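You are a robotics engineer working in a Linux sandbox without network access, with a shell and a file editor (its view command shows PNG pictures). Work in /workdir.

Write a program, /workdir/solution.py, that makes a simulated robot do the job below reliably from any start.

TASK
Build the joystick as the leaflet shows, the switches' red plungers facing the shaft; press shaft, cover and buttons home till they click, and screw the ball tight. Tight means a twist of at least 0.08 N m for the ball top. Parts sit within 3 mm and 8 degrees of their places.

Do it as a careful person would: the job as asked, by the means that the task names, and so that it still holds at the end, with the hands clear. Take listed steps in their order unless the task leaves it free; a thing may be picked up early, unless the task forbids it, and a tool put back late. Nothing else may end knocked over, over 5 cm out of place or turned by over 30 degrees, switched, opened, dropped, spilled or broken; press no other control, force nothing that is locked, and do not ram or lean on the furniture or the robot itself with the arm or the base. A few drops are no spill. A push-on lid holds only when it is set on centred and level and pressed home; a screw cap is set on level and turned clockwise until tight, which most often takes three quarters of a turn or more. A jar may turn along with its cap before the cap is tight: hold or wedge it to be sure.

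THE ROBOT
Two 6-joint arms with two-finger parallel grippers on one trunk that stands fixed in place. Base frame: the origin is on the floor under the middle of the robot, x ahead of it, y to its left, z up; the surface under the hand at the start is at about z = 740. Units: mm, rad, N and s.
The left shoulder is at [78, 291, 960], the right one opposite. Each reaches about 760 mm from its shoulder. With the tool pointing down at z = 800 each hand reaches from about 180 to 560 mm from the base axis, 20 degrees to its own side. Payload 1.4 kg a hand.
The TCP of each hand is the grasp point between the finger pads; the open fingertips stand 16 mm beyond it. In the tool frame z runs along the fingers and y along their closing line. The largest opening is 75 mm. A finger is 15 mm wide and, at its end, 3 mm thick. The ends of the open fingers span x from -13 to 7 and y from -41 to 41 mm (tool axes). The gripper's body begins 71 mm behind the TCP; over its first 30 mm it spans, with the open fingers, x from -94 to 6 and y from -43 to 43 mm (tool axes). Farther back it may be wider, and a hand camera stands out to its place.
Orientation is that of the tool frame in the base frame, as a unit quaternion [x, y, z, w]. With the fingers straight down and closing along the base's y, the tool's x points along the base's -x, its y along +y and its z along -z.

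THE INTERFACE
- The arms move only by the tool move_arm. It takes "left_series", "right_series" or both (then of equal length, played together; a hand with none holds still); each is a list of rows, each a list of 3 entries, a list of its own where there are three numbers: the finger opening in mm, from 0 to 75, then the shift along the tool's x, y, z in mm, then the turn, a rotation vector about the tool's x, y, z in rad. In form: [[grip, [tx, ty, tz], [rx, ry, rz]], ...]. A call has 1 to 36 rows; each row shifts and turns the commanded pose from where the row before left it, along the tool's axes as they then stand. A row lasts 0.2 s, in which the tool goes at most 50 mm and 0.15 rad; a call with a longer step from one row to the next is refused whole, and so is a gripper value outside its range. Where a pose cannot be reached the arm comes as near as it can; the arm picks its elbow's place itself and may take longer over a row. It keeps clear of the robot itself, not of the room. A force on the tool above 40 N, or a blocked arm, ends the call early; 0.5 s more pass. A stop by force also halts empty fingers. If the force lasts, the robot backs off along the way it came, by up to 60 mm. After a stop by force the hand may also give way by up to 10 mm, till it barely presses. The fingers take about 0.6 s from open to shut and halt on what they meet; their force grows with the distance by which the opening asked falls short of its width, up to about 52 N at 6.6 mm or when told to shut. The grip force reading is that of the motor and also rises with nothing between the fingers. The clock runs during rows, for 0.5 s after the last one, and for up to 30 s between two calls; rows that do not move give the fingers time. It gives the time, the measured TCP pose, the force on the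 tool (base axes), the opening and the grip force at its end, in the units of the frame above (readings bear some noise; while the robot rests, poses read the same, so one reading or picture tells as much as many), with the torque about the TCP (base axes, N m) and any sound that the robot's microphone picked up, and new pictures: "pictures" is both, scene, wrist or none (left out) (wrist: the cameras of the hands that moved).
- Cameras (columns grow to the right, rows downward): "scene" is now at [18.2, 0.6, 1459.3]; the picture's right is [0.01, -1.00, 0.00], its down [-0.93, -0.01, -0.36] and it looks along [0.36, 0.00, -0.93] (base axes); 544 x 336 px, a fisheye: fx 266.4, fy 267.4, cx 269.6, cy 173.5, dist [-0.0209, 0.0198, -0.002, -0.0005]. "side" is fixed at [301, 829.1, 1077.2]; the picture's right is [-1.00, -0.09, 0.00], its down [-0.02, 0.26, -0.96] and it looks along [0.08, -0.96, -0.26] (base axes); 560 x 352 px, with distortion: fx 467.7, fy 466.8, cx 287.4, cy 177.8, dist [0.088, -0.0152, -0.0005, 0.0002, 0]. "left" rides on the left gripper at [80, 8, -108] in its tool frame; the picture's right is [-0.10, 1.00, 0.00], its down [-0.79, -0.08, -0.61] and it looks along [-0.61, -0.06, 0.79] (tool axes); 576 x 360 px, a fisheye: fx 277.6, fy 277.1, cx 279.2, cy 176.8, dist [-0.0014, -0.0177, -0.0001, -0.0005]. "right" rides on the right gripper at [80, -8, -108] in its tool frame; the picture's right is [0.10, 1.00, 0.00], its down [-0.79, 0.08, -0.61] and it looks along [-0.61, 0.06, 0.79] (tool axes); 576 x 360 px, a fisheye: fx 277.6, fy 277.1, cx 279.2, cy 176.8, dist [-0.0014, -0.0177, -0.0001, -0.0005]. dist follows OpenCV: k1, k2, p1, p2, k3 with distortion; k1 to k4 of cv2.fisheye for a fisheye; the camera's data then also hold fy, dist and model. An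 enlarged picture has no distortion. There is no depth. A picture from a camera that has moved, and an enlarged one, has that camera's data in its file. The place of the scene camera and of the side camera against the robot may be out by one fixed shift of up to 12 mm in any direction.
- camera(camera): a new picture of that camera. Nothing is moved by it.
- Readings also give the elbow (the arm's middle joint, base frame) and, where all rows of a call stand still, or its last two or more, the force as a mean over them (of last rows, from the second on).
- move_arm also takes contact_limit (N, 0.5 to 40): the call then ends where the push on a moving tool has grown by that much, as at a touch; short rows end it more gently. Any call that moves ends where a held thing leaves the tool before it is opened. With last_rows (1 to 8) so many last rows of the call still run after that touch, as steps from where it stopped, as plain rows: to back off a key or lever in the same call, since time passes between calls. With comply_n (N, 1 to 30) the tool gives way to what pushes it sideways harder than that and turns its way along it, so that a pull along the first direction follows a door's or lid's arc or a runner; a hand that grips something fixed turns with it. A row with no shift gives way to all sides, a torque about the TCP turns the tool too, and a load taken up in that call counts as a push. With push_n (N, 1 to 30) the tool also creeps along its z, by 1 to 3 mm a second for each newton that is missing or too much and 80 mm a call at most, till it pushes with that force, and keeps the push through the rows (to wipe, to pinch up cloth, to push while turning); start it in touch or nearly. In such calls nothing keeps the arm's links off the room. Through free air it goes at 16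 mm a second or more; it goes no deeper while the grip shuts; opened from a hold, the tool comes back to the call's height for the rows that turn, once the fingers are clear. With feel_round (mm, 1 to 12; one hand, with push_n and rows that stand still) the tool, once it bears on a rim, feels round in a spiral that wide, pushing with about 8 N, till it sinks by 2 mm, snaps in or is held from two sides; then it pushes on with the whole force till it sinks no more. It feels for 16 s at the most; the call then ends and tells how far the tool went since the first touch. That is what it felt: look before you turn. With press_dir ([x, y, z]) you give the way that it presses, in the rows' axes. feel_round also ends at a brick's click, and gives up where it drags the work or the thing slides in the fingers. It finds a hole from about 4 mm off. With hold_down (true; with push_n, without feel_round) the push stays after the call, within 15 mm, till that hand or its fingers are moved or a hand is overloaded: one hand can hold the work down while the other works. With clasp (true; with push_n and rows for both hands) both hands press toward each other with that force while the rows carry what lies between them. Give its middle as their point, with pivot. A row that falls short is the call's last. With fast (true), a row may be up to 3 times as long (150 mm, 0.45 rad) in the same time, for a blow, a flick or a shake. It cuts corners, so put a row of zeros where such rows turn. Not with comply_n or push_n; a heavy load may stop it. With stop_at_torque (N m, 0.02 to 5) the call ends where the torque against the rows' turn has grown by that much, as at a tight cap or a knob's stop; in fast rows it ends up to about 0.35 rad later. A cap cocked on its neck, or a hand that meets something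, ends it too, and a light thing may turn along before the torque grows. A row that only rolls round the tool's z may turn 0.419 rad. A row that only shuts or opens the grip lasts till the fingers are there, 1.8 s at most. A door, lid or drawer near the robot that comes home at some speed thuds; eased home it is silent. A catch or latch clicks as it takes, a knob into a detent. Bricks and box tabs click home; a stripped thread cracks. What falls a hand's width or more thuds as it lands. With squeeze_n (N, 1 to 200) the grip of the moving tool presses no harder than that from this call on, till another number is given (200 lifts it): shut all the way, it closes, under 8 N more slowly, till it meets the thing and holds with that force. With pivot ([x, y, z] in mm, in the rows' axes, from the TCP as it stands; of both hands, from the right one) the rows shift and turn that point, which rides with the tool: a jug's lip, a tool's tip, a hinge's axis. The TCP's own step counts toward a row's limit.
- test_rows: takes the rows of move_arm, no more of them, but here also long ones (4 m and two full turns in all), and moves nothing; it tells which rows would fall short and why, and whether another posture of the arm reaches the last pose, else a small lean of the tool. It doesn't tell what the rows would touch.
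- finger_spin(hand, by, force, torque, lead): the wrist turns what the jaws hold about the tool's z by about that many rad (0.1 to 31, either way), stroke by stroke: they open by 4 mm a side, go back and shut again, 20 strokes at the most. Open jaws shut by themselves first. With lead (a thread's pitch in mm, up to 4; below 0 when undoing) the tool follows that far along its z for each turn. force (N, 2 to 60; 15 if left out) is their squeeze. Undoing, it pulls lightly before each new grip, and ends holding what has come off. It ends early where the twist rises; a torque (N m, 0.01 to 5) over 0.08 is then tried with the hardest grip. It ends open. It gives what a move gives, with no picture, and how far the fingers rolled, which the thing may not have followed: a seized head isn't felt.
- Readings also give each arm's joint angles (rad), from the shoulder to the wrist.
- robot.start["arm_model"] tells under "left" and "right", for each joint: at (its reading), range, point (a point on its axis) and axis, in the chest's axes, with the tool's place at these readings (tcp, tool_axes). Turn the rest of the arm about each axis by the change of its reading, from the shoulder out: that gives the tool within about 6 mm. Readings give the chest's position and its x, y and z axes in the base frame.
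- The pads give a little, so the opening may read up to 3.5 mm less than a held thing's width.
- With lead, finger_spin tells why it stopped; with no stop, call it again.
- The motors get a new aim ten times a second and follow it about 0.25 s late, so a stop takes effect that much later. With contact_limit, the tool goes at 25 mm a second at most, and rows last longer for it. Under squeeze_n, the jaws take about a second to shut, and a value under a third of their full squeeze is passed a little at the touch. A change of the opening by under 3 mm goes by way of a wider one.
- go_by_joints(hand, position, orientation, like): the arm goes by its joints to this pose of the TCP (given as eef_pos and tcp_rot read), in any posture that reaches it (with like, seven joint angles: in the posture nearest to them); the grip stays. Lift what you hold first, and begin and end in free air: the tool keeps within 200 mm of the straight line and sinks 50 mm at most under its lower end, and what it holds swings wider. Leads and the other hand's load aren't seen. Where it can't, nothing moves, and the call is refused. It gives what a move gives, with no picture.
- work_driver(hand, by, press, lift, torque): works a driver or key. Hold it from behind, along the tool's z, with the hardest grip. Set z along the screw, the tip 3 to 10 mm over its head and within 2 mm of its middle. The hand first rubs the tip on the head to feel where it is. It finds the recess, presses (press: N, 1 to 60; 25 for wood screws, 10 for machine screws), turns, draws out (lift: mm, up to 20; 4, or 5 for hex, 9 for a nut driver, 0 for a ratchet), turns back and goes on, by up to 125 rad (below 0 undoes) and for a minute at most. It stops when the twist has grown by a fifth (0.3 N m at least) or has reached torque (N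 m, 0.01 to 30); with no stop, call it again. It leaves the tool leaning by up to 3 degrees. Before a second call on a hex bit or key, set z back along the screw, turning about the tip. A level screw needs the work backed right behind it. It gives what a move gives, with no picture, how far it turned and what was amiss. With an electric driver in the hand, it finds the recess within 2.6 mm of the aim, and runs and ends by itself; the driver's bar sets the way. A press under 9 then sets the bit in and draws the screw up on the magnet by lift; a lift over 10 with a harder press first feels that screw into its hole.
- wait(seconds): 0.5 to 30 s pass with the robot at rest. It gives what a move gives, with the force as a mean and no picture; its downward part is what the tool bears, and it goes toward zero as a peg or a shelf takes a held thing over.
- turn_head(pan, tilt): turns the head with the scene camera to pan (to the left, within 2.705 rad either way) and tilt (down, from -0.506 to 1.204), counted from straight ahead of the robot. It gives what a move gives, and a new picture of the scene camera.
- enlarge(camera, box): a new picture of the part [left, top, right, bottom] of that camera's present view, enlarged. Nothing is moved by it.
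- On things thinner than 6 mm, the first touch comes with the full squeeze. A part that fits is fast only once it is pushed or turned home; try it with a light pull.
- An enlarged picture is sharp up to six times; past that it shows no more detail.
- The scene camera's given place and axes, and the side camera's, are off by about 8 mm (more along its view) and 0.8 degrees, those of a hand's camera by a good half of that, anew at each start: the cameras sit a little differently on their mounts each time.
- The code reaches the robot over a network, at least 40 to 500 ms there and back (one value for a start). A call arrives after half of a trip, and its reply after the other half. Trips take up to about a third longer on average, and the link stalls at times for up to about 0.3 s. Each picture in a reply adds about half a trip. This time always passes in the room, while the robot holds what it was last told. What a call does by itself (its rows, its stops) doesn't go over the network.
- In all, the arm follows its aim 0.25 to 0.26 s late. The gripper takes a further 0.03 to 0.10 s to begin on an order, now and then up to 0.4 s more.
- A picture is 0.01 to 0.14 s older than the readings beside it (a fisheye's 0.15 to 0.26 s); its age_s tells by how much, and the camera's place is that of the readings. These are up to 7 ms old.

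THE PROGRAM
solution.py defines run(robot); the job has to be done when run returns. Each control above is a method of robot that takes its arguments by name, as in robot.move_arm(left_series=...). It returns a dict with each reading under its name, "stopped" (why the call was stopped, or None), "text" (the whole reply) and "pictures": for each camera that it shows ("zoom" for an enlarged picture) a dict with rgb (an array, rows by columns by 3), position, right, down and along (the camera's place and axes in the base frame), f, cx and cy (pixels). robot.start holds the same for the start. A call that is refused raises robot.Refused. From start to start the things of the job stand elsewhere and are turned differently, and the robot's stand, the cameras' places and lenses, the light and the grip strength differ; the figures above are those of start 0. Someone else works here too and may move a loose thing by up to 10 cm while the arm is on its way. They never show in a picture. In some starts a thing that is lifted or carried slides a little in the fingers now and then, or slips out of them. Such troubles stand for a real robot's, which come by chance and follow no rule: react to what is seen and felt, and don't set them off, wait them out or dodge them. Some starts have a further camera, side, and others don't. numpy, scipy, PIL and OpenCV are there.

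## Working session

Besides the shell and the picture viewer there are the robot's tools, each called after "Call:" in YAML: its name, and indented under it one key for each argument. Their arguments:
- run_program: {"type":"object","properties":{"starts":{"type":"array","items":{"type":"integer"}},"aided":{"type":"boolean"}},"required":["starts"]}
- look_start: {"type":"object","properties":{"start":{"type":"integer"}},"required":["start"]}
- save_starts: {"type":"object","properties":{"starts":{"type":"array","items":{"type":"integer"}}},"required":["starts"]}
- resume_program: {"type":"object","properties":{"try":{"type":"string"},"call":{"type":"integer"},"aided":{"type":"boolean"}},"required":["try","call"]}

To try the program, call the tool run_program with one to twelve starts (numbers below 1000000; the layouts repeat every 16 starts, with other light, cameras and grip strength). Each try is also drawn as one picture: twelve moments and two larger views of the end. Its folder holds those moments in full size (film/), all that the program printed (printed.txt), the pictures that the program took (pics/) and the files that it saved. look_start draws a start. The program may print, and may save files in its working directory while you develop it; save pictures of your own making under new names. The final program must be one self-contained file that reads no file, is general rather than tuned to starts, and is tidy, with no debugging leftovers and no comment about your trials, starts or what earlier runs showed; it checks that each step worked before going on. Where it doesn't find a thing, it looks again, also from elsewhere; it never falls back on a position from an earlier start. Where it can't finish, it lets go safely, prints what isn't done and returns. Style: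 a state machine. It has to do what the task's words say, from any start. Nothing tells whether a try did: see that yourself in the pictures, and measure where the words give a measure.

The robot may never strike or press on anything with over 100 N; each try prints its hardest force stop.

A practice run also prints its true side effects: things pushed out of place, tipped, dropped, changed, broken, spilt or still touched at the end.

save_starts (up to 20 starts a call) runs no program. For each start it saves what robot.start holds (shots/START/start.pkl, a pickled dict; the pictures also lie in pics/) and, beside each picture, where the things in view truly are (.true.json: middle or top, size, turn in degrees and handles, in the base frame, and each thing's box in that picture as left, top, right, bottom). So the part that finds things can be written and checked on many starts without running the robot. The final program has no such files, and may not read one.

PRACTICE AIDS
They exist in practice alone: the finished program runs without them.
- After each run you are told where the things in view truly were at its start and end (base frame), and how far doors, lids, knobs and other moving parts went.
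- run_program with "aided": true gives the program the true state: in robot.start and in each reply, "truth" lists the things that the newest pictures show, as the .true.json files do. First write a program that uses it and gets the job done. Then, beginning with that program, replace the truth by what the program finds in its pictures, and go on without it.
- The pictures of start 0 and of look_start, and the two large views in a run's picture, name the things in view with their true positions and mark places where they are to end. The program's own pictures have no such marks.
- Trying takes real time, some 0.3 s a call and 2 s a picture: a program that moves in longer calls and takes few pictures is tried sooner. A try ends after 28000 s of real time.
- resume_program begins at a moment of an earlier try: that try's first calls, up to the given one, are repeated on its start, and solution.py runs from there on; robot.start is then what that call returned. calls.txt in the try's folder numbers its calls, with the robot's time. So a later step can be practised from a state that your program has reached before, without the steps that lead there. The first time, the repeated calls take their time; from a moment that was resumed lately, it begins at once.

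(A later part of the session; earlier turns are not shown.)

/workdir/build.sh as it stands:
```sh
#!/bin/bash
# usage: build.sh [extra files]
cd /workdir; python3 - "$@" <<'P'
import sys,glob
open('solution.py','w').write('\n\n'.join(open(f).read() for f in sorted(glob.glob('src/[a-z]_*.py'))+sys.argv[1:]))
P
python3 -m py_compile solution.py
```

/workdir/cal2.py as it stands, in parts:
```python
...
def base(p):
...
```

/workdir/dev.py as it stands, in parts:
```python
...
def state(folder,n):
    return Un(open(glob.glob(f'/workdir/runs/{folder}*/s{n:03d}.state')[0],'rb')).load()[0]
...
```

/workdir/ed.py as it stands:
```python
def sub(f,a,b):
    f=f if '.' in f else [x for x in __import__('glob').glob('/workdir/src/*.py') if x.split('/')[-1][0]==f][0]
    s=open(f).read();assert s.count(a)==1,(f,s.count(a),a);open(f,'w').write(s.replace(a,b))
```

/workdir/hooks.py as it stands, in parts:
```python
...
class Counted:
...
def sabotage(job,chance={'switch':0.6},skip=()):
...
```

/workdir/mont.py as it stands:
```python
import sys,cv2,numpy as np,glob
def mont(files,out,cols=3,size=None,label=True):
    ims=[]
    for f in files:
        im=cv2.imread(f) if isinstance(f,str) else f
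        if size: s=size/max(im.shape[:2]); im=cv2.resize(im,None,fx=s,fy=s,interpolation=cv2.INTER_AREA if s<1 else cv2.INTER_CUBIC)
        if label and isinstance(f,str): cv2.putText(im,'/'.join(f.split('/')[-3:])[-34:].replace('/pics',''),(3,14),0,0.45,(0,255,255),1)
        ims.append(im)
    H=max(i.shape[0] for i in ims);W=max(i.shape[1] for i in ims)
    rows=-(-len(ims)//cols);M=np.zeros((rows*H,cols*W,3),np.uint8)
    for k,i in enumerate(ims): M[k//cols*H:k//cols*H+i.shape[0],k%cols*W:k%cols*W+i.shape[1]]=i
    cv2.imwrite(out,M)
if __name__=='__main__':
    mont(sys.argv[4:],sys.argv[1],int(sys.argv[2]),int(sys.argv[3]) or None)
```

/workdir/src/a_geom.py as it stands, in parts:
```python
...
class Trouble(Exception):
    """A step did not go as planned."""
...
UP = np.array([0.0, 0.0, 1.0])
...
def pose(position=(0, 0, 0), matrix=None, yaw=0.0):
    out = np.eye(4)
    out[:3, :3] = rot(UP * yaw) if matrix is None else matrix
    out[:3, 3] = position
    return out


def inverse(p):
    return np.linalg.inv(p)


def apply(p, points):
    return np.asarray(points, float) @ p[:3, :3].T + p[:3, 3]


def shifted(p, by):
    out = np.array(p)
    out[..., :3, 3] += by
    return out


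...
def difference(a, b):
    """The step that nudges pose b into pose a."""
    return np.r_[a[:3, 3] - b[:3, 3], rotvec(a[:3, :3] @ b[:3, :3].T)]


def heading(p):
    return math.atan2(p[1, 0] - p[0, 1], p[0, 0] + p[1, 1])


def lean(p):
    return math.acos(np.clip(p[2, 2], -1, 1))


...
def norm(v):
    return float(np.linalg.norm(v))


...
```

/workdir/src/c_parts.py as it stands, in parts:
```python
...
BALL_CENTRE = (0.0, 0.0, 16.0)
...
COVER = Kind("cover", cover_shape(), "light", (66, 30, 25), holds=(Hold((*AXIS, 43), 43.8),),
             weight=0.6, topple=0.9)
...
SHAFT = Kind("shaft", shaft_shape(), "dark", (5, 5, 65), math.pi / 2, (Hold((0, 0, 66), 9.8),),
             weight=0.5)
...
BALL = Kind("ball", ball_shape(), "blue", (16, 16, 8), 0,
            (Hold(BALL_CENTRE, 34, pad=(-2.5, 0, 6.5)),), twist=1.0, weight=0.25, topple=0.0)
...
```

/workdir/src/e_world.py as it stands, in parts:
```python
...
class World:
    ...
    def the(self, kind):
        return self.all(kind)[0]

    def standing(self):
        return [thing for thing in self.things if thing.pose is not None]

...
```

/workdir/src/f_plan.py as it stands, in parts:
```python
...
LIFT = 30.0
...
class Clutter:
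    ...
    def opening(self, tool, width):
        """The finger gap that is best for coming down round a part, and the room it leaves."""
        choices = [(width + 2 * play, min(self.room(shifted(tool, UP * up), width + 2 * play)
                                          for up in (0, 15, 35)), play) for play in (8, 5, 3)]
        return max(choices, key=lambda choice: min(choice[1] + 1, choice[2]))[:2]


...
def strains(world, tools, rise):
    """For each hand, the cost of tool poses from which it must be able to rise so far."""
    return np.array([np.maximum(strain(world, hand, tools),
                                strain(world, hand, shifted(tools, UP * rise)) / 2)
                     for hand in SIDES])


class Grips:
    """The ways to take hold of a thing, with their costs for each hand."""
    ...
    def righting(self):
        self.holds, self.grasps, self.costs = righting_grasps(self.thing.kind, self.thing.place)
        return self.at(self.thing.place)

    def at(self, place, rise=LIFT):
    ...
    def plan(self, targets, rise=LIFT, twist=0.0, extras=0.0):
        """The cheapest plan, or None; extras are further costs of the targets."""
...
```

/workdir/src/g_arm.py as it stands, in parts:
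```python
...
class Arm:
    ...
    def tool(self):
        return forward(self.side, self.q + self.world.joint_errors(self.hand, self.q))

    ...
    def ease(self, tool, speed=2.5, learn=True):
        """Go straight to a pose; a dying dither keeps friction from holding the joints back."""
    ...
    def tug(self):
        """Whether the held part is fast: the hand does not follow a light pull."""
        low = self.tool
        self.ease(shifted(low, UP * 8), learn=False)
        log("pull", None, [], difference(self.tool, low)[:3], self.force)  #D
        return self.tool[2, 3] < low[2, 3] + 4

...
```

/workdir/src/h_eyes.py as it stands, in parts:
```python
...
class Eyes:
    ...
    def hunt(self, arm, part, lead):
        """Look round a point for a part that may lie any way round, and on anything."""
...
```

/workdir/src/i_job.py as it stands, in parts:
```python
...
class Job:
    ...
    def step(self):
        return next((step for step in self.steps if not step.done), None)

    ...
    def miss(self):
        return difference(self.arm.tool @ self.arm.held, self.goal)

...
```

```bash
cd /workdir && cat ed.py dev.py && for s in 250 253; do echo == $s; awk '/TEST DROP/{n=NR} {L[NR]=$0} END{for(i=n-3;i<=NR&&i<n+42;i++) print L[i]}' runs/053_start$s/printed.txt | grep -v "^ *T\|survey" | cut -c1-190; grep "^ *T" runs/053_start$s/printed.txt | tail -1 | grep -o "('ll top[^)]*)\|('k base[^)]*)"; done
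```

```text
def sub(f,a,b):
    f=f if '.' in f else [x for x in __import__('glob').glob('/workdir/src/*.py') if x.split('/')[-1][0]==f][0]
    s=open(f).read();assert s.count(a)==1,(f,s.count(a),a);open(f,'w').write(s.replace(a,b))
import glob,pickle,time,json,os,sys
for _f in sorted(glob.glob('/workdir/src/[a-z]_*.py')): exec(compile(open(_f).read(),_f,'exec'))
np.set_printoptions(precision=2,suppress=True,linewidth=170)
from mont import mont
DEG=np.array([1,1,1,57.3,57.3,57.3])
def draw(pic,items,gain=1.5):
    im=np.clip(255*(pic.rgb[...,::-1]/255.)**(1/gain),0,255).astype(np.uint8).copy()
    for k,(sh,T) in enumerate(items):
        P,_=pic.visible_edges(sh,T)
        for x,y in pic.pixels(apply(T,P)): cv2.circle(im,(int(x*16),int(y*16)),12,[(0,255,255),(255,0,255),(0,255,0)][k%3],-1,cv2.LINE_AA,4)
    return im
def truth_pose(t):
    y=np.radians(t['yaw']);c=np.array(t['centre'],float);c[2]=t['foot_top_z'][0]
    if t['name']=='micro switch': return pose(c,yaw=y+np.pi)@pose([2.9,-2.1,0])
    return pose(c,yaw=y)
def log(*a): pass
KINDS={k.name:k for k in KIT}
class Un(pickle.Unpickler):
    def persistent_load(s,p): return KINDS[p[1]] if p[0]=='kind' else None if p[0]=='robot' else globals()[p[1]]
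    def find_class(s,m,n):
        return globals()[n] if n in globals() and not m.startswith(('numpy','scipy','builtins')) else super().find_class(m,n)
def state(folder,n):
    return Un(open(glob.glob(f'/workdir/runs/{folder}*/s{n:03d}.state')[0],'rb')).load()[0]
def loadview(folder,name):
    d=pickle.load(open(glob.glob(f'/workdir/runs/{folder}*/{name}*.pkl')[0],'rb'))
    r=d['read'];pic=Picture(dict(rgb=cv2.imdecode(d['rgb'],1),f=d['f'],cx=d['centre'][0],cy=d['centre'][1],position=r[:3,3],right=r[:3,0],down=r[:3,1],along=r[:3,2]))
    pic.blockers=d['blockers']
    return View(d['camera'],pic,d['mount'],d['joints']),d
== 250
563 load ball 0.74 98 [-0.5  0.2 -0.   0.  -0.  -0. ]
563 see base 0.86 313 [ 2.2  1.   0.3 -0.  -0.2  0.3]
== align call 563 clock 878 real 1268
== recover call 566 clock 884 real 1273
== look_around call 578 clock 892 real 1287
== sight call 578 clock 892 real 1287
== choose call 578 clock 892 real 1287
== seek call 578 clock 892 real 1287
584 see base 0.74 612 [ 0.1 -1.3  0.3 -0.2 -0.3  0.4]
585 hunt ball blue 0.0 0 [538.1  70.8 770.7] 0 [543.5  72.6 792.9]
591 see base 0.89 599 [-0.5 -0.3  0.  -0.3  0.2 -0.2]
592 hunt ball blue 0.79 103 [555.6  54.4 743.8] 0 [555.7  52.9 756. ]
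596 see ball 0.84 32 [-0.1 -1.4 -0.8  0.  -0.  -0. ]
596 fallen ball [555.6  53.8 743.3] 0 [ 20.1  67.  -91.    0.3   0.1   0.7]
== inspect_ball call 596 clock 917 real 1319
600 see ball 0.91 44 [ 0.5  1.6 -1.  -0.  -0.  -0. ]
600 axis None [0. 0. 1.]
== choose call 600 clock 922 real 1323
== recover call 600 clock 922 real 1330
== look_around call 611 clock 936 real 1346
== sight call 611 clock 936 real 1346
== choose call 611 clock 936 real 1346
== recover call 611 clock 936 real 1351
== look_around call 618 clock 944 real 1364
== sight call 618 clock 944 real 1364
== choose call 618 clock 944 real 1364
== seek call 618 clock 944 real 1364
625 hunt ball blue 0.0 0 [539.5  61.  770.5] 0 [546.   66.  791.6]
== 253
402 grip 33.2 34
== carry call 403 clock 693 real 973
   ! 405 move_arm heard: thud
== recover call 406 clock 698 real 977
== look_around call 418 clock 708 real 998
== sight call 418 clock 708 real 998
== choose call 418 clock 708 real 998
== seek call 418 clock 708 real 998
425 hunt ball blue 0.0 0 [494.1 -59.5 732.5] 0 [499.1 -59.5 756. ]
435 hunt ball blue 0.0 0 [494.2 -69.1 732.3] 0 [501.1 -66.4 756. ]
445 hunt ball blue 0.79 107 [488.1 -62.6 745.1] 0 [486.  -62.7 756. ]
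449 see ball 0.95 107 [ 0.8 -4.4 -2.1 -0.  -0.   0. ]
449 fallen ball [488.7 -66.7 744. ] 0 [ 18.7  69.4 -90.8   0.2  -0.3  -0.1]
== inspect_ball call 449 clock 753 real 1056
453 see ball 0.84 76 [-2.8  4.  -0.7 -0.  -0.   0. ]
453 axis [-0.1 -1.  -0.3] [0. 0. 1.]
== choose call 453 clock 760 real 1061
== recover call 453 clock 760 real 1063
== look_around call 464 clock 771 real 1083
== sight call 464 clock 771 real 1083
== choose call 464 clock 771 real 1083
== recover call 464 clock 771 real 1084
== look_around call 471 clock 777 real 1107
== sight call 471 clock 777 real 1107
== choose call 471 clock 777 real 1107
== seek call 471 clock 777 real 1107
478 hunt ball blue 0.11 107 [486.1 -77.4 777.7] 0 [476.2 -76.  793.1]
```

```bash
cd /workdir && cat src/e_world.py
```

```text
# ----------------------------------------------------------------------------
# The world: one Kalman filter over the things' poses and the errors of arms and cameras
# ----------------------------------------------------------------------------

GOOD_FIT = 0.55
MOUNT_DOUBT = [3.5, 3.5, 5, 0.007, 0.007, 0.007]
ARM_DOUBT = [0.012, 0.02, 0.02, 0.025, 0.025, 0.07, 0.015, 0.015]  # six offsets, two sags
SCENE_DOUBT = [9, 9, 9, 0.012, 0.012, 0.012]


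class Thing:
    """A thing on the bench. One that sits in another has a seat in its host's frame."""

    def __init__(self, kind, block):
        self.kind, self.block = kind, block
        self.pose = self.host = self.seat = None
        self.riders = []
        self.held = False
        self.leads = []  # where to look for it; it has some only if it may have toppled

    @property
    def known(self):
        return (self.host or self).pose is not None

    @property
    def toppled(self):
        return lean(self.place) > 0.15

    @property
    def covered(self):
        return any(rider.kind is COVER for rider in (self.host or self).riders)

    @property
    def place(self):
        return self.pose if self.host is None else self.host.pose @ self.seat

    @property
    def shape(self):
        if not self.riders:
            return self.kind.shape
        shape = Shape(self.kind.shape.spacing).add(self.kind.shape, pose())
        for rider in self.riders:
            shape.add(rider.kind.shape, rider.seat, edges=rider.kind in (COVER, SHAFT))
        shape.skin = np.concatenate(
            [self.kind.shape.skin] + [apply(r.seat, r.kind.shape.skin) for r in self.riders])
        return shape

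    def sit(self, host, seat):
        self.lose()
        self.host, self.seat = host, seat
        host.riders.append(self)

    def lose(self):
        if self.host:
            self.host.riders.remove(self)
        self.pose = self.host = self.seat = None

    def fall(self, near):
        self.lose()
        self.leads = [below(near)]


@dataclass
class View:
    """A picture, with the joint readings and the camera's nominal pose on its carrier."""
    camera: str
    picture: Picture
    mount: np.ndarray
    joints: np.ndarray = None


class World:
    def __init__(self):
        doubts = {"left": MOUNT_DOUBT + ARM_DOUBT, "right": MOUNT_DOUBT + ARM_DOUBT,
                  "scene": SCENE_DOUBT, **{k: [1] * 6 for k in range(len(KIT))}}
        ends = np.cumsum([len(doubt) for doubt in doubts.values()])
        self.blocks = {key: slice(end - len(doubts[key]), end) for key, end in zip(doubts, ends)}
        self.covariance = np.diag(np.concatenate(list(doubts.values())) ** 2)
        self.trims = {camera: np.zeros(len(doubts[camera])) for camera in [*SIDES, "scene"]}
        self.things = [Thing(kind, self.blocks[k]) for k, kind in enumerate(KIT)]
        self.arms, self.bench, self.click = {}, None, False
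        self.caution = 1.0  # the share of each thing's margin that the hands keep

    def listen(self, reply):
        heard = " ".join(line for line in reply["text"].splitlines() if "heard" in line)
        self.click |= "snap" in heard or "click" in heard
        return reply

    def all(self, kind):
        return [thing for thing in self.things if thing.kind is kind]

    def the(self, kind):
        return self.all(kind)[0]

    def standing(self):
        return [thing for thing in self.things if thing.pose is not None]

    def missing(self):
        """The things that are out of sight and presumably upright."""
        return [thing for thing in self.things if thing.pose is None
                and not (thing.host or thing.held or thing.leads)]

    def fallen(self):
        return next((thing for thing in self.things if thing.leads and not thing.known), None)

    def is_taken(self, part, at):
        """Whether another part of this kind is known to lie there."""
        kind = part.kind
        return any(norm(apply(at, kind.middle) - apply(other.place, kind.middle)) < 0.7 * kind.reach
                   for other in self.all(kind) if other is not part and other.known)

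    def joint_errors(self, hand, q, trim=None):
        """True minus read joint angles; shoulder and elbow sag with the arm's reach."""
        trim = self.trims[hand] if trim is None else trim
        fore = np.sin(q[..., 1] + q[..., 2])
        errors = np.zeros_like(q) + trim[6:12]
        errors[..., 1] += trim[12] * (np.sin(q[..., 1]) + fore - 1.2)
        errors[..., 2] += trim[13] * (fore - 0.7)
        return errors

    def readings(self, hand, tools):
        """What the joints will read when the tool truly has these poses."""
        q = joints_for(SIDES[hand], tools)
        return q - self.joint_errors(hand, q)

    def camera(self, view, trim=None):
        trim = self.trims[view.camera] if trim is None else trim
        mount = nudged(view.mount, trim[:6])
        if view.joints is None:
            return mount
        errors = self.joint_errors(view.camera, view.joints, trim)
        return forward(SIDES[view.camera], view.joints + errors) @ mount

    def put(self, thing, at, shift, turn):
        """Believe the thing to stand there, give or take so much sideways and in yaw."""
        thing.lose()
        thing.pose = at
        self.covariance[thing.block] = self.covariance[:, thing.block] = 0
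        loose = 8 if thing.kind.rough else 1
        doubt = np.array([shift, shift, 0.4 * loose, 0.004 * loose, 0.004 * loose,
                          turn if thing.kind.period else 0.01])
        self.covariance[thing.block, thing.block] = np.diag(doubt ** 2)

    def put_anyhow(self, thing, at):
        """Believe the thing to lie roughly like this, on whatever bears it."""
        self.put(thing, at, 0, 0)
        tip = 0.2 if thing.kind.topple else 0.002
        self.covariance[thing.block, thing.block] = spread_of(
            at, [15] * 3, [tip, tip, 0.2 if thing.kind.period else 0.01])

    def doubt(self, thing, shift, turn):
        more = np.array([shift, shift, 0.1, 0.001, 0.001, turn if thing.kind.period else 0])
        self.covariance[thing.block, thing.block] += np.diag(more ** 2)

    def expect(self, view, thing):
        """The thing's pose in the camera (None: the tool's), its slopes and its covariance."""
        def seen(trim):
            if thing is None:
                return inverse(nudged(view.mount, trim[:6]))
            return inverse(self.camera(view, trim)) @ thing.pose

        trim = self.trims[view.camera]
        expected = seen(trim)
        slopes = np.zeros((6, len(self.covariance)))
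        slopes[:, self.blocks[view.camera]] = np.transpose(
            [difference(seen(trim + step), expected) / 1e-4 for step in np.eye(len(trim)) * 1e-4])
        wobble = np.array([0.15] * 3 + [0.002] * 3)
        if thing is not None:
            slopes[:, thing.block] = np.kron(np.eye(2), self.camera(view)[:3, :3].T)
            wobble = np.array([0.7] * 3 + [0.003] * 3) * (2 if view.joints is None else 1)
            wobble *= 6 if thing.kind.rough else 1
        return expected, slopes, slopes @ self.covariance @ slopes.T + np.diag(wobble ** 2)

    def find(self, view, thing, shift=0.0, turn=0.0):
        """The best fit of a thing that may have moved by about so much."""
        expected, _, spread = self.expect(view, thing)
        up = self.camera(view)[2, :3]
        spread = spread + spread_of(inverse(self.camera(view)), [shift, shift, 0], [0, 0, turn])
        period = thing.kind.period if lean(thing.pose) < 0.3 else 2 * math.pi
        return view.picture.search(thing.shape, expected, spread, up, period)

    def learn(self, view, thing, shape, fit):
        """Take a fit into the filter; returns the pose as this very picture has it."""
        if thing is not None:
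            turn = heading(self.camera(view) @ fit.pose @ inverse(thing.pose))
            if abs(turn) > 0.15:
                thing.pose = nudged(thing.pose, np.r_[0, 0, 0, UP * turn])
        expected, slopes, spread = self.expect(view, thing)
        fit = view.picture.refine(shape, fit.pose, expected, spread, (3, 2, 2))
        gain = self.covariance @ slopes.T
        step = gain @ np.linalg.solve(spread, difference(fit.pose, expected))
        weight = np.linalg.solve(np.eye(6) + fit.information @ spread, fit.information)
        self.covariance -= gain @ (weight + weight.T) / 2 @ gain.T
        for camera, trim in self.trims.items():
            trim += step[self.blocks[camera]]
        for other in self.standing():
            other.pose = nudged(other.pose, step[other.block])
        return self.camera(view) @ fit.pose

    def solids_near(self, point, skip, reach=170):
        return [planes for other in self.standing()
                if other is not skip and not other.kind.rough
                and norm(other.pose[:3, 3] - point) < reach
                for planes in placed(other.shape.solids, other.pose)]


class Survey:
    """Checks the known things in a view from above, and looks for the missing ones."""

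    def __init__(self, world, view):
        self.world, self.view, self.picture = world, view, view.picture
        self.masks = colour_masks(self.picture)
        self.rim = cv2.convexHull(large_areas(self.masks["mat"], 0.15))
        bench = cv2.fillConvexPoly(np.zeros(self.picture.size[::-1], np.uint8), self.rim, 1)
        self.allowed = cv2.dilate(bench, np.ones((15, 161), np.uint8))
        self.free = np.ones_like(bench)

    def whole(self):
        """The view shows all of the bench."""
        world = self.world
        for thing in world.standing():
            fit = world.find(self.view, thing)
            if fit.score > GOOD_FIT and self.is_new(thing, fit):
                self.accept(thing, fit)
            else:
                thing.pose = None
        for thing in world.missing():
            self.discover(thing)
        if thing := world.fallen():
            thing.leads[1:] = [guess[:3, 3] for guess in self.guesses(thing.kind)[:4]]
        world.bench = self.on_level(self.rim[:, 0], 0)[:, :2]

    def partial(self):
        """The view shows a part of the bench."""
        for thing in self.world.standing():
            self.take_up(thing, Fit(self.world.expect(self.view, thing)[0]))
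        for thing in self.world.missing():
            if not thing.kind.rough:
                self.discover(thing)

    def on_level(self, pixels, height):
        """Where these pixels look at this height above the table."""
        camera = self.world.camera(self.view)
        flat = (np.atleast_2d(pixels) - self.picture.centre) / self.picture.focal
        rays = at_height(flat, 1) @ camera[:3, :3].T
        return camera[:3, 3] + rays * (TABLE + height - camera[2, 3]) / rays[:, 2:]

    def area(self, thing, fit):
        pixels = self.picture.pixels(apply(fit.pose, thing.kind.shape.skin)).clip(-9000, 9000)
        return cv2.fillConvexPoly(np.zeros_like(self.free), cv2.convexHull(np.int32(pixels)), 1)

    def is_new(self, thing, fit):
        """Whether the fit covers mostly what is neither mat nor a thing found before."""
        area = self.area(thing, fit)
        return (area * self.free * ~self.masks["mat"]).sum() > 0.45 * area.sum()

    def accept(self, thing, fit):
        self.world.learn(self.view, thing, thing.shape, fit)
        self.take_up(thing, fit)

    def take_up(self, thing, fit):
        self.free[cv2.dilate(self.area(thing, fit), np.ones((5, 5), np.uint8)) > 0] = 0
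        if thing.riders:
            self.picture.blockers += placed(thing.shape.solids, fit.pose)

    def leaflet_guess(self):
        """The largest light area stands on the edge that is nearest to the robot."""
        light = self.masks["light"] * self.free * self.allowed
        area = large_areas(light, 1)
        rim = area[np.roll(light, -4, 0)[area[:, 1], area[:, 0]] == 0]
        points = self.on_level(rim, 3)[:, :2]
        guesses = []
        for yaw in ladder(0.6, 0.01) if len(area) > 20000 else ():
            depth, side = (points @ rot(UP * yaw)[:2, :2]).T
            front = 3 * np.bincount((depth / 3).round().clip(0).astype(int)).argmax()
            edge = side[abs(depth - front) < 3]
            at = pose(yaw=yaw) @ pose([front + 94, np.median(edge), TABLE], yaw=-math.pi / 2)
            guesses.append((len(edge), at))
        return [max(guesses, key=lambda guess: guess[0])[1]] if guesses else []

    def guesses(self, kind):
        if kind is LEAFLET:
            return self.leaflet_guess()
        radius, height, _ = kind.patch
        scale = self.picture.focal / (self.picture.read[2, 3] - TABLE - height)
        clutter = (self.masks["light"] | self.masks["dark"]) * self.free
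        pixels = patches(self.masks[kind.colour] * self.free, clutter, radius * scale,
                         self.allowed, 6)
        return [pose([*self.on_level(pixel, height)[0, :2], TABLE], yaw=-math.pi / 2)
                for pixel in pixels]

    def patches_near(self, point, kind, clue):
        """Where a clue shows, but for on the fingers and on known things that look alike."""
        back, solids = inverse(self.world.camera(self.view)), list(self.picture.blockers)
        for other in self.world.things:
            dark = clue.colour == "dark" and other.kind.clues[-1].colour == "dark"
            if other.known and (other.kind is kind or dark and not other.covered):
                solids += placed([other.kind.shape.envelope], back @ other.place)
        pixels = np.mgrid[:self.free.shape[1]:6, :self.free.shape[0]:6].T
        spots = self.on_level(pixels.reshape(-1, 2), 0)
        wanted = np.linalg.norm(spots - point, axis=1) < 130
        wanted[wanted] = ~hidden(apply(back, spots[wanted]), np.zeros(3), solids, skin=-2.5)
        wanted = cv2.resize(np.uint8(wanted).reshape(pixels.shape[:2]), self.picture.size.tolist())
        height = kind.patch[1]
        scale = self.picture.focal / (self.picture.read[2, 3] - TABLE - height)
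        found = patches(self.masks[clue.colour] * wanted, 0 * wanted, clue.radius * scale, 1, 3)
        return [self.on_level(pixel, height)[0] for pixel in found]

    def in_holder(self):
        """Whether the shaft is seen standing in its holder."""
        holder = self.world.the(HOLDER)
        if holder.pose is None:
            return False
        expected = self.world.expect(self.view, holder)[0] @ SHAFT_IN_HOLDER
        spread = spread_of(expected, [1.5, 1.5, 1], [0.04, 0.04, 0.05])
        fit = self.picture.search(SHAFT.shape, expected, spread, expected[:3, 2], SHAFT.period)
        return fit.score > GOOD_FIT

    def discover(self, thing):
        kind, camera = thing.kind, self.world.camera(self.view)
        if kind is SHAFT and self.in_holder():
            thing.sit(self.world.the(HOLDER), SHAFT_IN_HOLDER)
            return
        turn = {LEAFLET: 0.015, FEEDER: 0.1}.get(kind, 3 if kind.period else 0.01)
        best, slack = Fit(None), kind.patch[2] / 2.5
        for guess in self.guesses(COVER if thing.covered else kind):
            expected = inverse(camera) @ guess
            spread = spread_of(expected, [slack, slack, 3], [0.012, 0.012, turn])
            fit = self.picture.search(thing.shape, expected, spread, camera[2, :3], kind.period, 8)
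            if fit.merit > best.merit and self.is_new(thing, fit):
                best = fit
            if best.score > 0.8:
                break
        if best.score > {LEAFLET: 0.1, FEEDER: 0.4, RING: 0.45}.get(kind, GOOD_FIT):
            at = camera @ best.pose
            self.world.put(thing, pose([*at[:2, 3], TABLE], yaw=heading(at)), 100, 1)
            self.accept(thing, best)
```

```bash
cd /workdir && cat > q1.py <<'P'
exec(open('dev.py').read())
Arm.confinement=lambda s,t:0.0
for f,n in (('053_start250',600),('053_start253',453)):
    print(sorted(os.path.basename(x) for x in glob.glob(f'runs/{f}/s{str(n)[:2]}*.state')))
    job=state(f,n);w=job.world;b=w.the(BALL)
    print(f,'ball in base',(inverse(job.base.pose)@b.pose)[:3,3],apply(inverse(job.base.pose)@b.pose,BALL_CENTRE),lean(b.pose),'base',job.base.pose[:3,3],heading(job.base.pose))
    for t in w.standing(): print('  ',t.kind.name,t.pose[:3,3],round(heading(t.pose),2))
    for c in (1,0.4,0):
        w.caution=c
        try:
            g=Grips(w,b).righting() if b.toppled else Grips(w,b).at(b.place)
        except Trouble as e: print(e);continue
        s=strains(w,g.tools,LIFT)
        print(c,len(g.grasps),'reachable',np.isfinite(s).any(0).sum(),'free',np.isfinite(g.costs).any(0).sum())
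        if c==0.4:
            print(sorted([round(g.clutter.opening(g.tools[k],g.holds[k].spread)[1],1) for k in np.flatnonzero(np.isfinite(s).any(0))])[-8:])
P
python3 q1.py; grep -n "BALL" -A6 src/c_parts.py | sed -n 1,60p; grep -n "class Hold" -A60 src/c_parts.py; grep "^ *T" runs/053_start250/printed.txt | tail -1; grep "^ *T" runs/053_start253/printed.txt | tail -1
```

```text
['s600.state', 's601.state']
053_start250 ball in base [19.51 83.38  3.53] [19.55 83.31 19.53] 4.944491802067777e-06 base [472.66  74.89 739.65] -1.5831644601202963
   leaflet [806.29  58.   741.38] -1.45
   base [472.66  74.89 739.65] -1.58
   label feeder [600.69 424.9  743.89] -1.59
   holder [466.04 -48.33 741.37] -2.1
   ball [555.81  54.36 742.85] -0.0
1 192 reachable 44 free 0
0.4 192 reachable 44 free 0
[np.float64(-4.2), np.float64(-4.2), np.float64(-4.2), np.float64(-4.1), np.float64(-3.9), np.float64(-3.9), np.float64(-3.9), np.float64(-2.7)]
0 192 reachable 44 free 0
['s453.state', 's454.state']
053_start253 ball in base [-0.53 84.97 24.09] [14.73 82.59 19.94] 1.838021568165555 base [403.24 -48.13 740.12] -1.569109133840534
   leaflet [696.34 -27.57 739.43] -1.61
   base [403.24 -48.13 740.12] -1.57
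   label feeder [556.14 285.43 739.86] -1.58
   holder [ 472.53 -174.41  740.01] -1.43
   ball [488.28 -47.57 763.97] 0.0
1 32 reachable 17 free 0
0.4 32 reachable 17 free 0
[np.float64(-4.5), np.float64(-4.3), np.float64(-4.2), np.float64(-4.2), np.float64(-4.0), np.float64(-3.9), np.float64(-3.9), np.float64(-3.6)]
0 32 reachable 17 free 0
10:BALL_CENTRE = (0.0, 0.0, 16.0)
11-SHAFT_IN_HOLDER = pose([-27, 0, 6])
12-SWITCH_SEATS = [pose([*AXIS, 0], yaw=k * math.pi / 2) @ pose([0, -25, PEDESTAL_TOP])
13-                for k in range(4)]
14-
15-
16-def below(point):
--
110:    shape.balls.append((np.array(BALL_CENTRE), 17.08))
111-    shape.solids.append(hull(np.concatenate(
112-        [at_height(circle(16.6 * math.cos(a), count=12), 16 + 16.6 * math.sin(a))
113-         for a in np.linspace(-1.2, 1.3, 6)])))
114-    return shape
115-
116-
--
235:BALL = Kind("ball", ball_shape(), "blue", (16, 16, 8), 0,
236:            (Hold(BALL_CENTRE, 34, pad=(-2.5, 0, 6.5)),), twist=1.0, weight=0.25, topple=0.0)
237:KIT = [LEAFLET, COVER, BASE, FEEDER, HOLDER, BALL, *[BUTTON] * 2, *[SWITCH] * 4, RING, SLEEVE,
238-       SHAFT]
132:class Hold:
133-    """A way to hold a part: between which point, how wide, the camera facing which ways."""
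134-    point: tuple
135-    width: float
136-    yaws: tuple = tuple(np.arange(24) * math.pi / 12)
137-    cost: float = 0.0
138-    pad: tuple = (-0.5, 0, 10.3)  # where that point lies in the tool's frame
139-    skew: float = 0.0  # the angle between the jaws and the part's sides
140-    righting: bool = False  # it is a hold on a part that does not stand upright
141-
142-    @property
143-    def spread(self):
144-        """How wide the part is for the jaws that come down round it."""
145-        return self.width + 20 * abs(self.skew)
146-
147-    @property
148-    def sides(self):
149-        """The directions in which the jaws can close on the part."""
150-        return at_height(np.c_[-np.sin(self.yaws), np.cos(self.yaws)], 0)
151-
152-    def squared(self, held):
153-        """The part's pose in the tool's frame once the jaws lie flat on it."""
154-        side = max(self.sides @ held[:3, :3].T, key=lambda side: side[1])
155-        point = apply(held, self.point)
156-        return pose(point, swing(side, [0, 1, 0])) @ pose(-point) @ held
157-
158-    def grasp(self, yaw, tilt):
159-        """The tool in the part's frame."""
160-        return hand_down(self.point, yaw + self.skew, tilt) @ inverse(pose(self.pad))
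161-
162-
163-@dataclass
164-class Clue:
165-    """A patch of colour on a part: how large, where on the part, and give or take how much."""
166-    colour: str
167-    radius: float
168-    point: np.ndarray
169-    slack: float
170-
171-
172-@dataclass(eq=False)
173-class Kind:
174-    name: str
175-    shape: Shape
176-    colour: str  # of the patch that gives it away in a view from above
177-    patch: tuple  # that patch's radius and height, and how far off the middle it may lie
178-    period: float = 2 * math.pi  # it looks the same when turned by this; 0 for a round thing
179-    holds: tuple = ()
180-    margin: float = 2.0
181-    rough: bool = False  # it is only an obstacle, and its shape is a rough one
182-    twist: float = 0.0  # how far the hand has to turn it before letting go
183-    weight: float = 0.1  # N
184-    skews: tuple = ()  # of holds that are good enough to move it about the bench
185-    marks: tuple = ()  # points on the patch, if only a small piece of the part has the colour
186-    topple: float = math.pi  # after a fall, it is looked for at leans up to this
187-
188-    @property
189-    def height(self):
190-        return self.shape.skin[:, 2].max()
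191-
192-    @property
Trouble in choose: no hand can bring the ball to its place
Trouble in choose: no hand can bring the ball to its place
```

```bash
cd /workdir && for s in 249; do echo == $s; awk '/TEST DROP/{n=NR} {L[NR]=$0} END{for(i=n-8;i<=NR&&i<n+50;i++) print L[i]}' runs/053_start$s/printed.txt | grep -v "^ *T \|== look\|== sight" | cut -c1-170; grep "^ *T " runs/053_start$s/printed.txt | tail -1; done; ls runs/053_start249/*survey* | tail -30
```

```text
== 249
679 plan cover cover left (0.0, 16.0, 43) -0.0 0.96 [418.6 254.4 740.7] False 0.0 1.0
== fetch call 679 clock 1327 real 1676
686 see cover 0.95 620 [-0.1  0.8 -2.4  0.5  0.3  0.2]
688 see cover 0.93 607 [-0.2  0.6 -1.1  0.3  0.2  0.2]
689 down [ 0.3 -0.8  0.4 -0.1 -0.1 -0.1] [-0.3  3.6  0.8 -2.6  0.3 -0.4]
690 grip 42.8 43.8
== carry call 691 clock 1355 real 1698
== peer call 691 clock 1355 real 1698
Trouble in peer: TEST DROP
== recover call 694 clock 1364 real 1705
== survey call 696 clock 1367 real 1707
706 survey ['cover']
712 survey ['cover']
721 survey ['cover']
730 survey ['cover']
739 survey ['cover']
== choose call 739 clock 1432 real 1782
Trouble in choose: no cover is found
== recover call 739 clock 1432 real 1782
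== survey call 739 clock 1432 real 1782
749 survey []
== choose call 749 clock 1443 real 1797
== seek call 749 clock 1443 real 1797
755 survey []
755 see base 0.83 827 [-0.8 -1.1  1.3  0.1 -0.4  0.2]
756 hunt cover light 0.56 378 [423.6 240.5 747. ] 13 [428.5 215.6 770. ]
760 see cover 0.19 522 [1.2 2.4 1.3 0.  0.1 0.9]
763 survey []
763 see base 0.83 793 [ 0.7  1.9  0.7 -0.1 -0.1  0.3]
764 hunt cover light 0.41 461 [437.8 108.7 748.3] 54 [438.2 156.2 770. ]
771 survey []
771 see base 0.85 742 [ 0.3 -2.3 -0.6  0.2  0.2 -0.1]
772 hunt cover light 0.59 595 [424.2 236.4 772.7] 61 [429.4 212.7 770. ]
778 see cover 0.19 576 [-0.2 -1.2 -1.4  0.2  0.2 -0.2]
781 survey []
781 see base 0.76 698 [-0.4  0.1  0.5 -0.1  0.3  0. ]
782 hunt cover light 0.84 594 [403.1 232.6 760.5] 43 [442.4 223.5 770. ]
786 see cover 0.21 112 [ 0.8  3.8 -1.9  0.2  0.2  1.9]
789 survey []
789 see base 0.81 745 [ 0.1  0.1 -1.1  0.1  0.1 -0. ]
790 hunt cover light 0.35 506 [395.4 152.6 773. ] 44 [423.5 180.2 770. ]
796 survey []
797 hunt cover light 0.5 717 [416.7 252.3 744. ] 25 [383.9 257.5 770. ]
801 see cover 0.35 651 [-0.9  2.2 -0.2  0.3  0.2 -0.8]
804 survey []
805 hunt cover light 0.55 715 [404.9 237.7 744.9] 2 [408.5 248.8 770. ]
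809 see cover 0.33 640 [ 4.4  4.3  1.5  0.4 -0.7  0.7]
812 survey []
813 hunt cover light 0.51 716 [412.8 251.  749.8] 25 [419.  231.8 770. ]
819 see cover 0.27 620 [-0.4 -2.3 -1.   0.3  0.3 -0.1]
822 survey []
823 hunt cover light 0.72 594 [391.4 245.3 770.8] 52 [403.8 240.2 770. ]
   T ('k base', 451, 94, 756, -89, 0) ('switch', 444, 96, 769, 90, 0) ('switch', 465, 71, 769, -179, 0) ('switch', 470, 117, 769, 0, 0) ('switch', 490, 91, 769, -90, 0) ('r ring', 467, 94, 770, 153, 0) ('sleeve', 369, -13, 756, -8, 0) (' shaft', 467, 94, 797, 92, 0) (' cover', 419, 236, 764, 45, 180) ('button', 308, 215, 754, -9, 0) ('button', 344, 138, 754, -30, 0) ('ll top', 246, -31, 757, 107, 0) (' label', 463, 435, 815, -90, 0) ('holder', 441, -37, 748, -89, 0)
runs/053_start249/v749_survey.jpg
runs/053_start249/v755_survey.jpg
runs/053_start249/v763_survey.jpg
runs/053_start249/v771_survey.jpg
runs/053_start249/v781_survey.jpg
runs/053_start249/v789_survey.jpg
runs/053_start249/v796_survey.jpg
runs/053_start249/v804_survey.jpg
runs/053_start249/v812_survey.jpg
runs/053_start249/v822_survey.jpg
runs/053_start249/v832_survey.jpg
runs/053_start249/v841_survey.jpg
runs/053_start249/v851_survey.jpg
runs/053_start249/v857_survey.jpg
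runs/053_start249/v866_survey.jpg
runs/053_start249/v875_survey.jpg
runs/053_start249/v884_survey.jpg
runs/053_start249/v894_survey.jpg
runs/053_start249/v900_survey.jpg
runs/053_start249/v907_survey.jpg
runs/053_start249/v915_survey.jpg
runs/053_start249/v922_survey.jpg
runs/053_start249/v930_survey.jpg
runs/053_start249/v938_survey.jpg
runs/053_start249/v948_survey.jpg
runs/053_start249/v958_survey.jpg
runs/053_start249/v967_survey.jpg
runs/053_start249/v977_survey.jpg
runs/053_start249/v983_survey.jpg
runs/053_start249/v992_survey.jpg
```

```bash
cd /workdir && python3 mont.py /tmp/m.jpg 3 500 runs/053_start249/v706_survey.jpg runs/053_start249/v756_hunt.jpg runs/053_start249/v782_hunt.jpg; sed -n 192,238p src/c_parts.py
```

```text
    @property
    def radius(self):
        return np.linalg.norm(self.shape.skin[:, :2], axis=1).max()

    @property
    def middle(self):
        return UP * self.height / 2

    @property
    def clues(self):
        """The patches that give it away however it lies."""
        if self.marks:
            return [Clue(self.colour, self.patch[0], np.mean(self.marks, 0), 5),
                    Clue("dark", self.reach / 2, self.middle, 7)]
        return [Clue(self.colour, self.patch[0], self.middle, self.patch[2])]

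    @property
    def reach(self):
        return np.ptp(self.shape.skin, axis=0).max() / 2

    def attitudes(self, step):
        """Rotations that cover all the ways in which it can lie, to within so many mm."""
        return [swing(UP, axis) @ rot(UP * turn)
                for axis in directions(self.topple, step / self.reach)
                for turn in np.arange(0, self.period + 1e-6, min(0.4, step / self.radius))]


ALONG_X, ALONG_Y = (0, math.pi), (math.pi / 2, -math.pi / 2)
LEAFLET = Kind("leaflet", leaflet_shape(), "light", (100, 80, 25), margin=14, rough=True)
FEEDER = Kind("label feeder", feeder_shape(), "dark", (55, 50, 50), math.pi, margin=25, rough=True)
HOLDER = Kind("holder", holder_shape(), "dark", (22, 4, 35))
BASE = Kind("base", base_shape(), "dark", (50, 10, 35), margin=0)
COVER = Kind("cover", cover_shape(), "light", (66, 30, 25), holds=(Hold((*AXIS, 43), 43.8),),
             weight=0.6, topple=0.9)
SWITCH = Kind("switch", switch_shape(), "red", (4, 9, 12), holds=(
    Hold((0, 2.1, 8), 20.2, ALONG_X), Hold((-2.9, 0, 8), 33.8, ALONG_Y, 0.5)),
    skews=(0.15, -0.15, 0.3, -0.3, 0.45, -0.45, 0.6, -0.6),
    marks=((0, 4.5, 10), (0, 6.5, 10), (0, 12.3, 5), (0, 10.3, 2.6), (3, 10.3, 5), (-3, 10.3, 5)))
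SHAFT = Kind("shaft", shaft_shape(), "dark", (5, 5, 65), math.pi / 2, (Hold((0, 0, 66), 9.8),),
             weight=0.5)
RING = Kind("ring", ring_shape(), "light", (11, 12, 8), 0, (Hold((0, 0, 8.5), 23),), topple=1.6)
BUTTON = Kind("button", button_shape(), "green", (14, 20, 8), 0, (Hold((0, 0, 21.2), 29),))
SLEEVE = Kind("sleeve", sleeve_shape(), "dark", (18, 5, 10), 0, (Hold((0, 0, 22), 17),))
BALL = Kind("ball", ball_shape(), "blue", (16, 16, 8), 0,
            (Hold(BALL_CENTRE, 34, pad=(-2.5, 0, 6.5)),), twist=1.0, weight=0.25, topple=0.0)
KIT = [LEAFLET, COVER, BASE, FEEDER, HOLDER, BALL, *[BUTTON] * 2, *[SWITCH] * 4, RING, SLEEVE,
       SHAFT]
```

View /tmp/m.jpg

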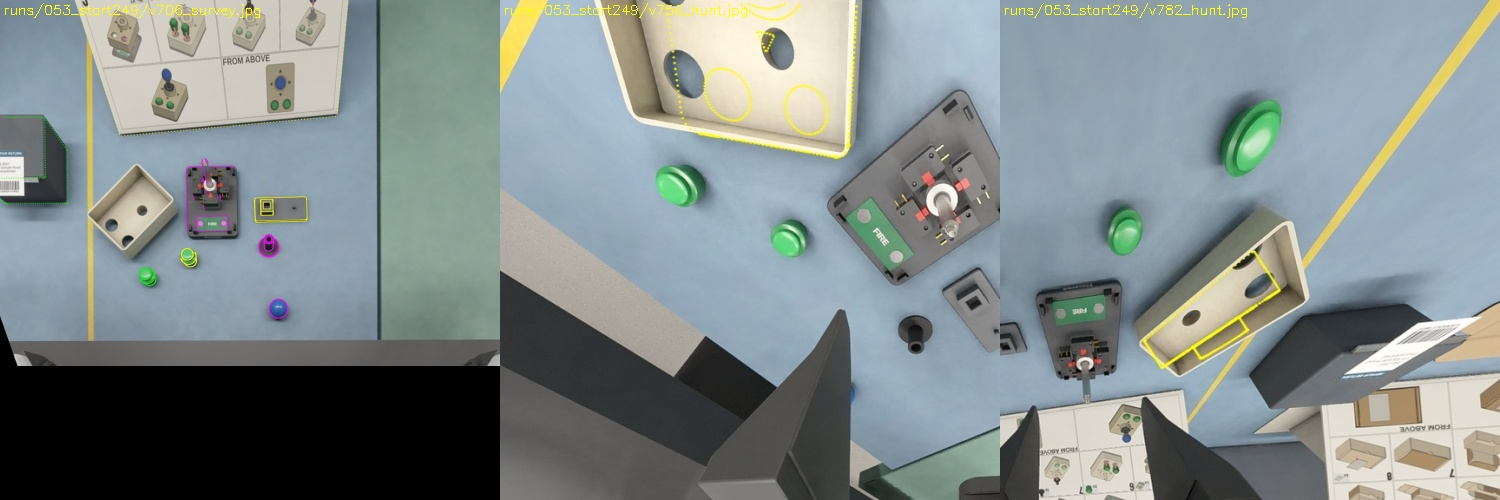

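```bash
cd /workdir && grep -n "def large_areas" -A12 src/d_vision.py && grep -n "def patches" -A22 src/d_vision.py && tail -22 runs/053_start258/printed.txt | cut -c1-160 | grep -v "^ *$"; cat head.txt tail.txt
```

```text
281:def large_areas(mask, share):
282-    """The pixels of the mask's connected areas that have at least this share of the largest."""
283-    _, labels, stats, _ = cv2.connectedComponentsWithStats(mask.astype(np.uint8))
284-    areas = np.r_[0, stats[1:, cv2.CC_STAT_AREA]]
285-    return np.argwhere((areas >= max(1, share * areas.max()))[labels])[:, ::-1].astype(np.int32)
267:def patches(mask, clutter, radius, allowed, count):
268-    """The pixels where the mask best makes a patch of this radius with little round it."""
269-    inner, outer, crowd = (cv2.blur(layer.astype(np.float32), (2 * round(half) + 1,) * 2)
270-                           for layer, half in ((mask, 0.8 * radius), (mask, 1.6 * radius),
271-                                               (clutter, 1.3 * radius + 25)))
272-    response = (inner - 0.8 * (4 * outer - inner) / 3) * (1 - 0.9 * crowd) * allowed
273-    for _ in range(count):
274-        y, x = np.unravel_index(response.argmax(), response.shape)
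275-        if response[y, x] < 0.05:
276-            return
277-        yield np.array([x, y])
278-        cv2.circle(response, (int(x), int(y)), round(2 * radius + 8), 0, -1)
279-
280-
281-def large_areas(mask, share):
282-    """The pixels of the mask's connected areas that have at least this share of the largest."""
283-    _, labels, stats, _ = cv2.connectedComponentsWithStats(mask.astype(np.uint8))
284-    areas = np.r_[0, stats[1:, cv2.CC_STAT_AREA]]
285-    return np.argwhere((areas >= max(1, share * areas.max()))[labels])[:, ::-1].astype(np.int32)
Traceback (most recent call last):
  File "solution.py", line 2796, in run
    job.run(job.prepare)
    ~~~~~~~^^^^^^^^^^^^^
  File "solution.py", line 2131, in run
    state = state()
  File "solution.py", line 2293, in seek
    self.eyes.hunt(arm, part, lead)
    ~~~~~~~~~~~~~~^^^^^^^^^^^^^^^^^
  File "solution.py", line 1919, in hunt
    survey, base = self.scan_from_hand(arm, lead), self.world.the(BASE)
                   ~~~~~~~~~~~~~~~~~~~^^^^^^^^^^^
  File "solution.py", line 1914, in scan_from_hand
    return Survey(self.world, view)
  File "solution.py", line 1130, in __init__
    bench = cv2.fillConvexPoly(np.zeros(self.picture.size[::-1], np.uint8), self.rim, 1)
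cv2.error: OpenCV(4.12.0) /io/opencv/modules/imgproc/src/drawing.cpp:2404: error: (-215:Assertion failed) points.checkVector(2, CV_32S) >= 0 in function 'fillCo
"""Builds the arcade joystick from its kit.

The head's camera finds the parts; each hand's camera then measures the part in its fingers and
the part's seat in one picture, by fitting the edges of their shapes. A state machine (Job) takes
the parts in the leaflet's order, checks each one in its seat, and screws the ball tight. A part
that was moved or has fallen is looked for again, and stood upright if it has toppled.
"""
def run(robot):
    job = Job(robot)
    job.run(job.prepare)
```

```bash
cd /workdir && python3 - <<'P'
from ed import sub
sub('g','''        low = self.tool
        self.ease(shifted(low, UP * 8), learn=False)
        log("pull", None, [], difference(self.tool, low)[:3], self.force)  #D
        return self.tool[2, 3] < low[2, 3] + 4
''','''        low = self.tool
        for pull in (8, 13):
            self.ease(shifted(low, UP * pull), learn=False)
            log("pull", None, [], difference(self.tool, low)[:3], self.force, pull)  #D
            if self.tool[2, 3] > low[2, 3] + pull / 2:
                return False
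        return True
''')
sub('i','''        if fallen and arm.tug():''','''        if fallen and arm.gap > plan.hold.width and arm.tug():''')
sub('i','''(Trouble, self.robot.Refused, np.linalg.LinAlgError)''','''(Trouble, self.robot.Refused, ValueError, cv2.error)''')
sub('i','''        if part.kind not in (SHAFT, BALL) and not self.plan.relay and norm(self.miss()[:2]) < 8:''','''        if not self.plan.relay and norm(self.miss()[:2]) < (3 if part.kind is SHAFT else 8):''')
sub('i','''        return self.take_again if step.clicks and not step.drop else self.check''','''        return self.take_again if step.kind is COVER or step.regripped else self.check''')
sub('i','''                self.eyes.hunt(arm, part, lead)
''','''                with suppress(Trouble):
                    self.eyes.hunt(arm, part, lead)
''')
sub('e','''        self.rim = cv2''','''        if not self.masks["mat"].any():
            raise Trouble("the bench is not in view")
        self.rim = cv2''')
P
python3 -c "import numpy as np; print(issubclass(np.linalg.LinAlgError,ValueError))"; grep -n "regripped" src/*.py; grep -v "^ *T \|survey\|== look\|== sight" runs/053_start261/printed.txt | awk '/TEST DROP/{n=NR} {L[NR]=$0} END{for(i=n-1;i<=NR;i++) print L[i]}' | grep "Trouble\|plan\|fallen\|grip\|Not done" | cut -c1-170;  grep "^ *T " runs/053_start261/printed.txt | grep -o "(' shaft[^)]*)\|('holder[^)]*)" | uniq | tail -8
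```

```text
True
src/i_job.py:24:    regripped: bool = False
src/i_job.py:452:        if step.clicks and arm.strength() < FORCES[2] and not step.regripped:
src/i_job.py:453:            step.regripped = True
src/i_job.py:486:        return self.take_again if step.kind is COVER or step.regripped else self.check
Trouble in carry: TEST DROP
Trouble in seek: the shaft is not found
329 plan shaft shaft right (0, 0, 66) -0.0 1.0 [ 236.3 -230.1  740. ] False 0.0 1.0
Trouble in fetch: the shaft is not where it was
423 fallen shaft [ 569.5 -188.2  749.8] 80 [109.6 189.9  -1.5  22.8 -78.3 -37.2]
423 plan shaft shaft right [ 0.   0.  63.5] 1.33 9.27 [ 569.5 -188.2  749.8] True 0.0 0.4
Trouble in fetch: the shaft is not where it was
Trouble in seek: the shaft is not found
590 plan shaft shaft left (0, 0, 66) -0.2 2.13 [223.8 186.4 740. ] False 0.0 1.0
Trouble in fetch: the shaft is not where it was
768 fallen shaft [ 442.6 -147.9  744.5] 91 [ 68.7  65.1  -8.  -89.5  13.8   7.8]
768 plan shaft shaft right [ 0.   0.  63.5] 1.34 6.56 [ 442.6 -147.9  744.5] True 0.0 1.0
778 grip 8.8 9.8
Trouble in fetch: the shaft is caught on something
812 fallen shaft [ 437.2 -151.5  756.7] 95 [ 72.4  59.3   4.  -93.8 -10.  -12.8]
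812 plan shaft shaft right [ 0.   0.  63.5] 1.07 7.35 [ 437.2 -151.5  756.7] True 0.0 1.0
Trouble in fetch: the shaft is not where it was
829 plan shaft shaft right [ 0.   0.  63.5] 0.88 8.38 [ 436.1 -149.9  755.4] True 0.0 1.0
839 grip 8.6 9.8
Trouble in fetch: the shaft is caught on something
Not done: shaft, ring, cover, button 1, button 2, sleeve, ball
(' shaft', 478, -153, 745, -93, 90)
('holder', 433, -213, 748, -87, 0)
(' shaft', 476, -154, 745, -93, 90)
('holder', 433, -213, 748, -87, 0)
(' shaft', 476, -154, 745, -93, 90)
('holder', 433, -213, 748, -87, 0)
(' shaft', 476, -154, 745, -93, 90)
('holder', 433, -213, 748, -87, 0)
```

```bash
cd /workdir && cat > go1.py <<'P'
def run(robot):
    global R,checkpoint
    R=Counted(robot);job=Job(R);sabotage(job,dict(switch=0.18,shaft=0.25,ring=0.2,cover=0.12,button=0.2,sleeve=0.25,ball=0.25))
    cp=checkpoint
    def checkpoint(job,state):
        if time.time()-T0>2000: raise SystemExit
        cp(job,state)
    try: job.run(job.prepare)
    except SystemExit: print('Not done: CUT')
    print(' '*3000)
P
./build.sh hooks.py go1.py
```

```text
(no output)
```

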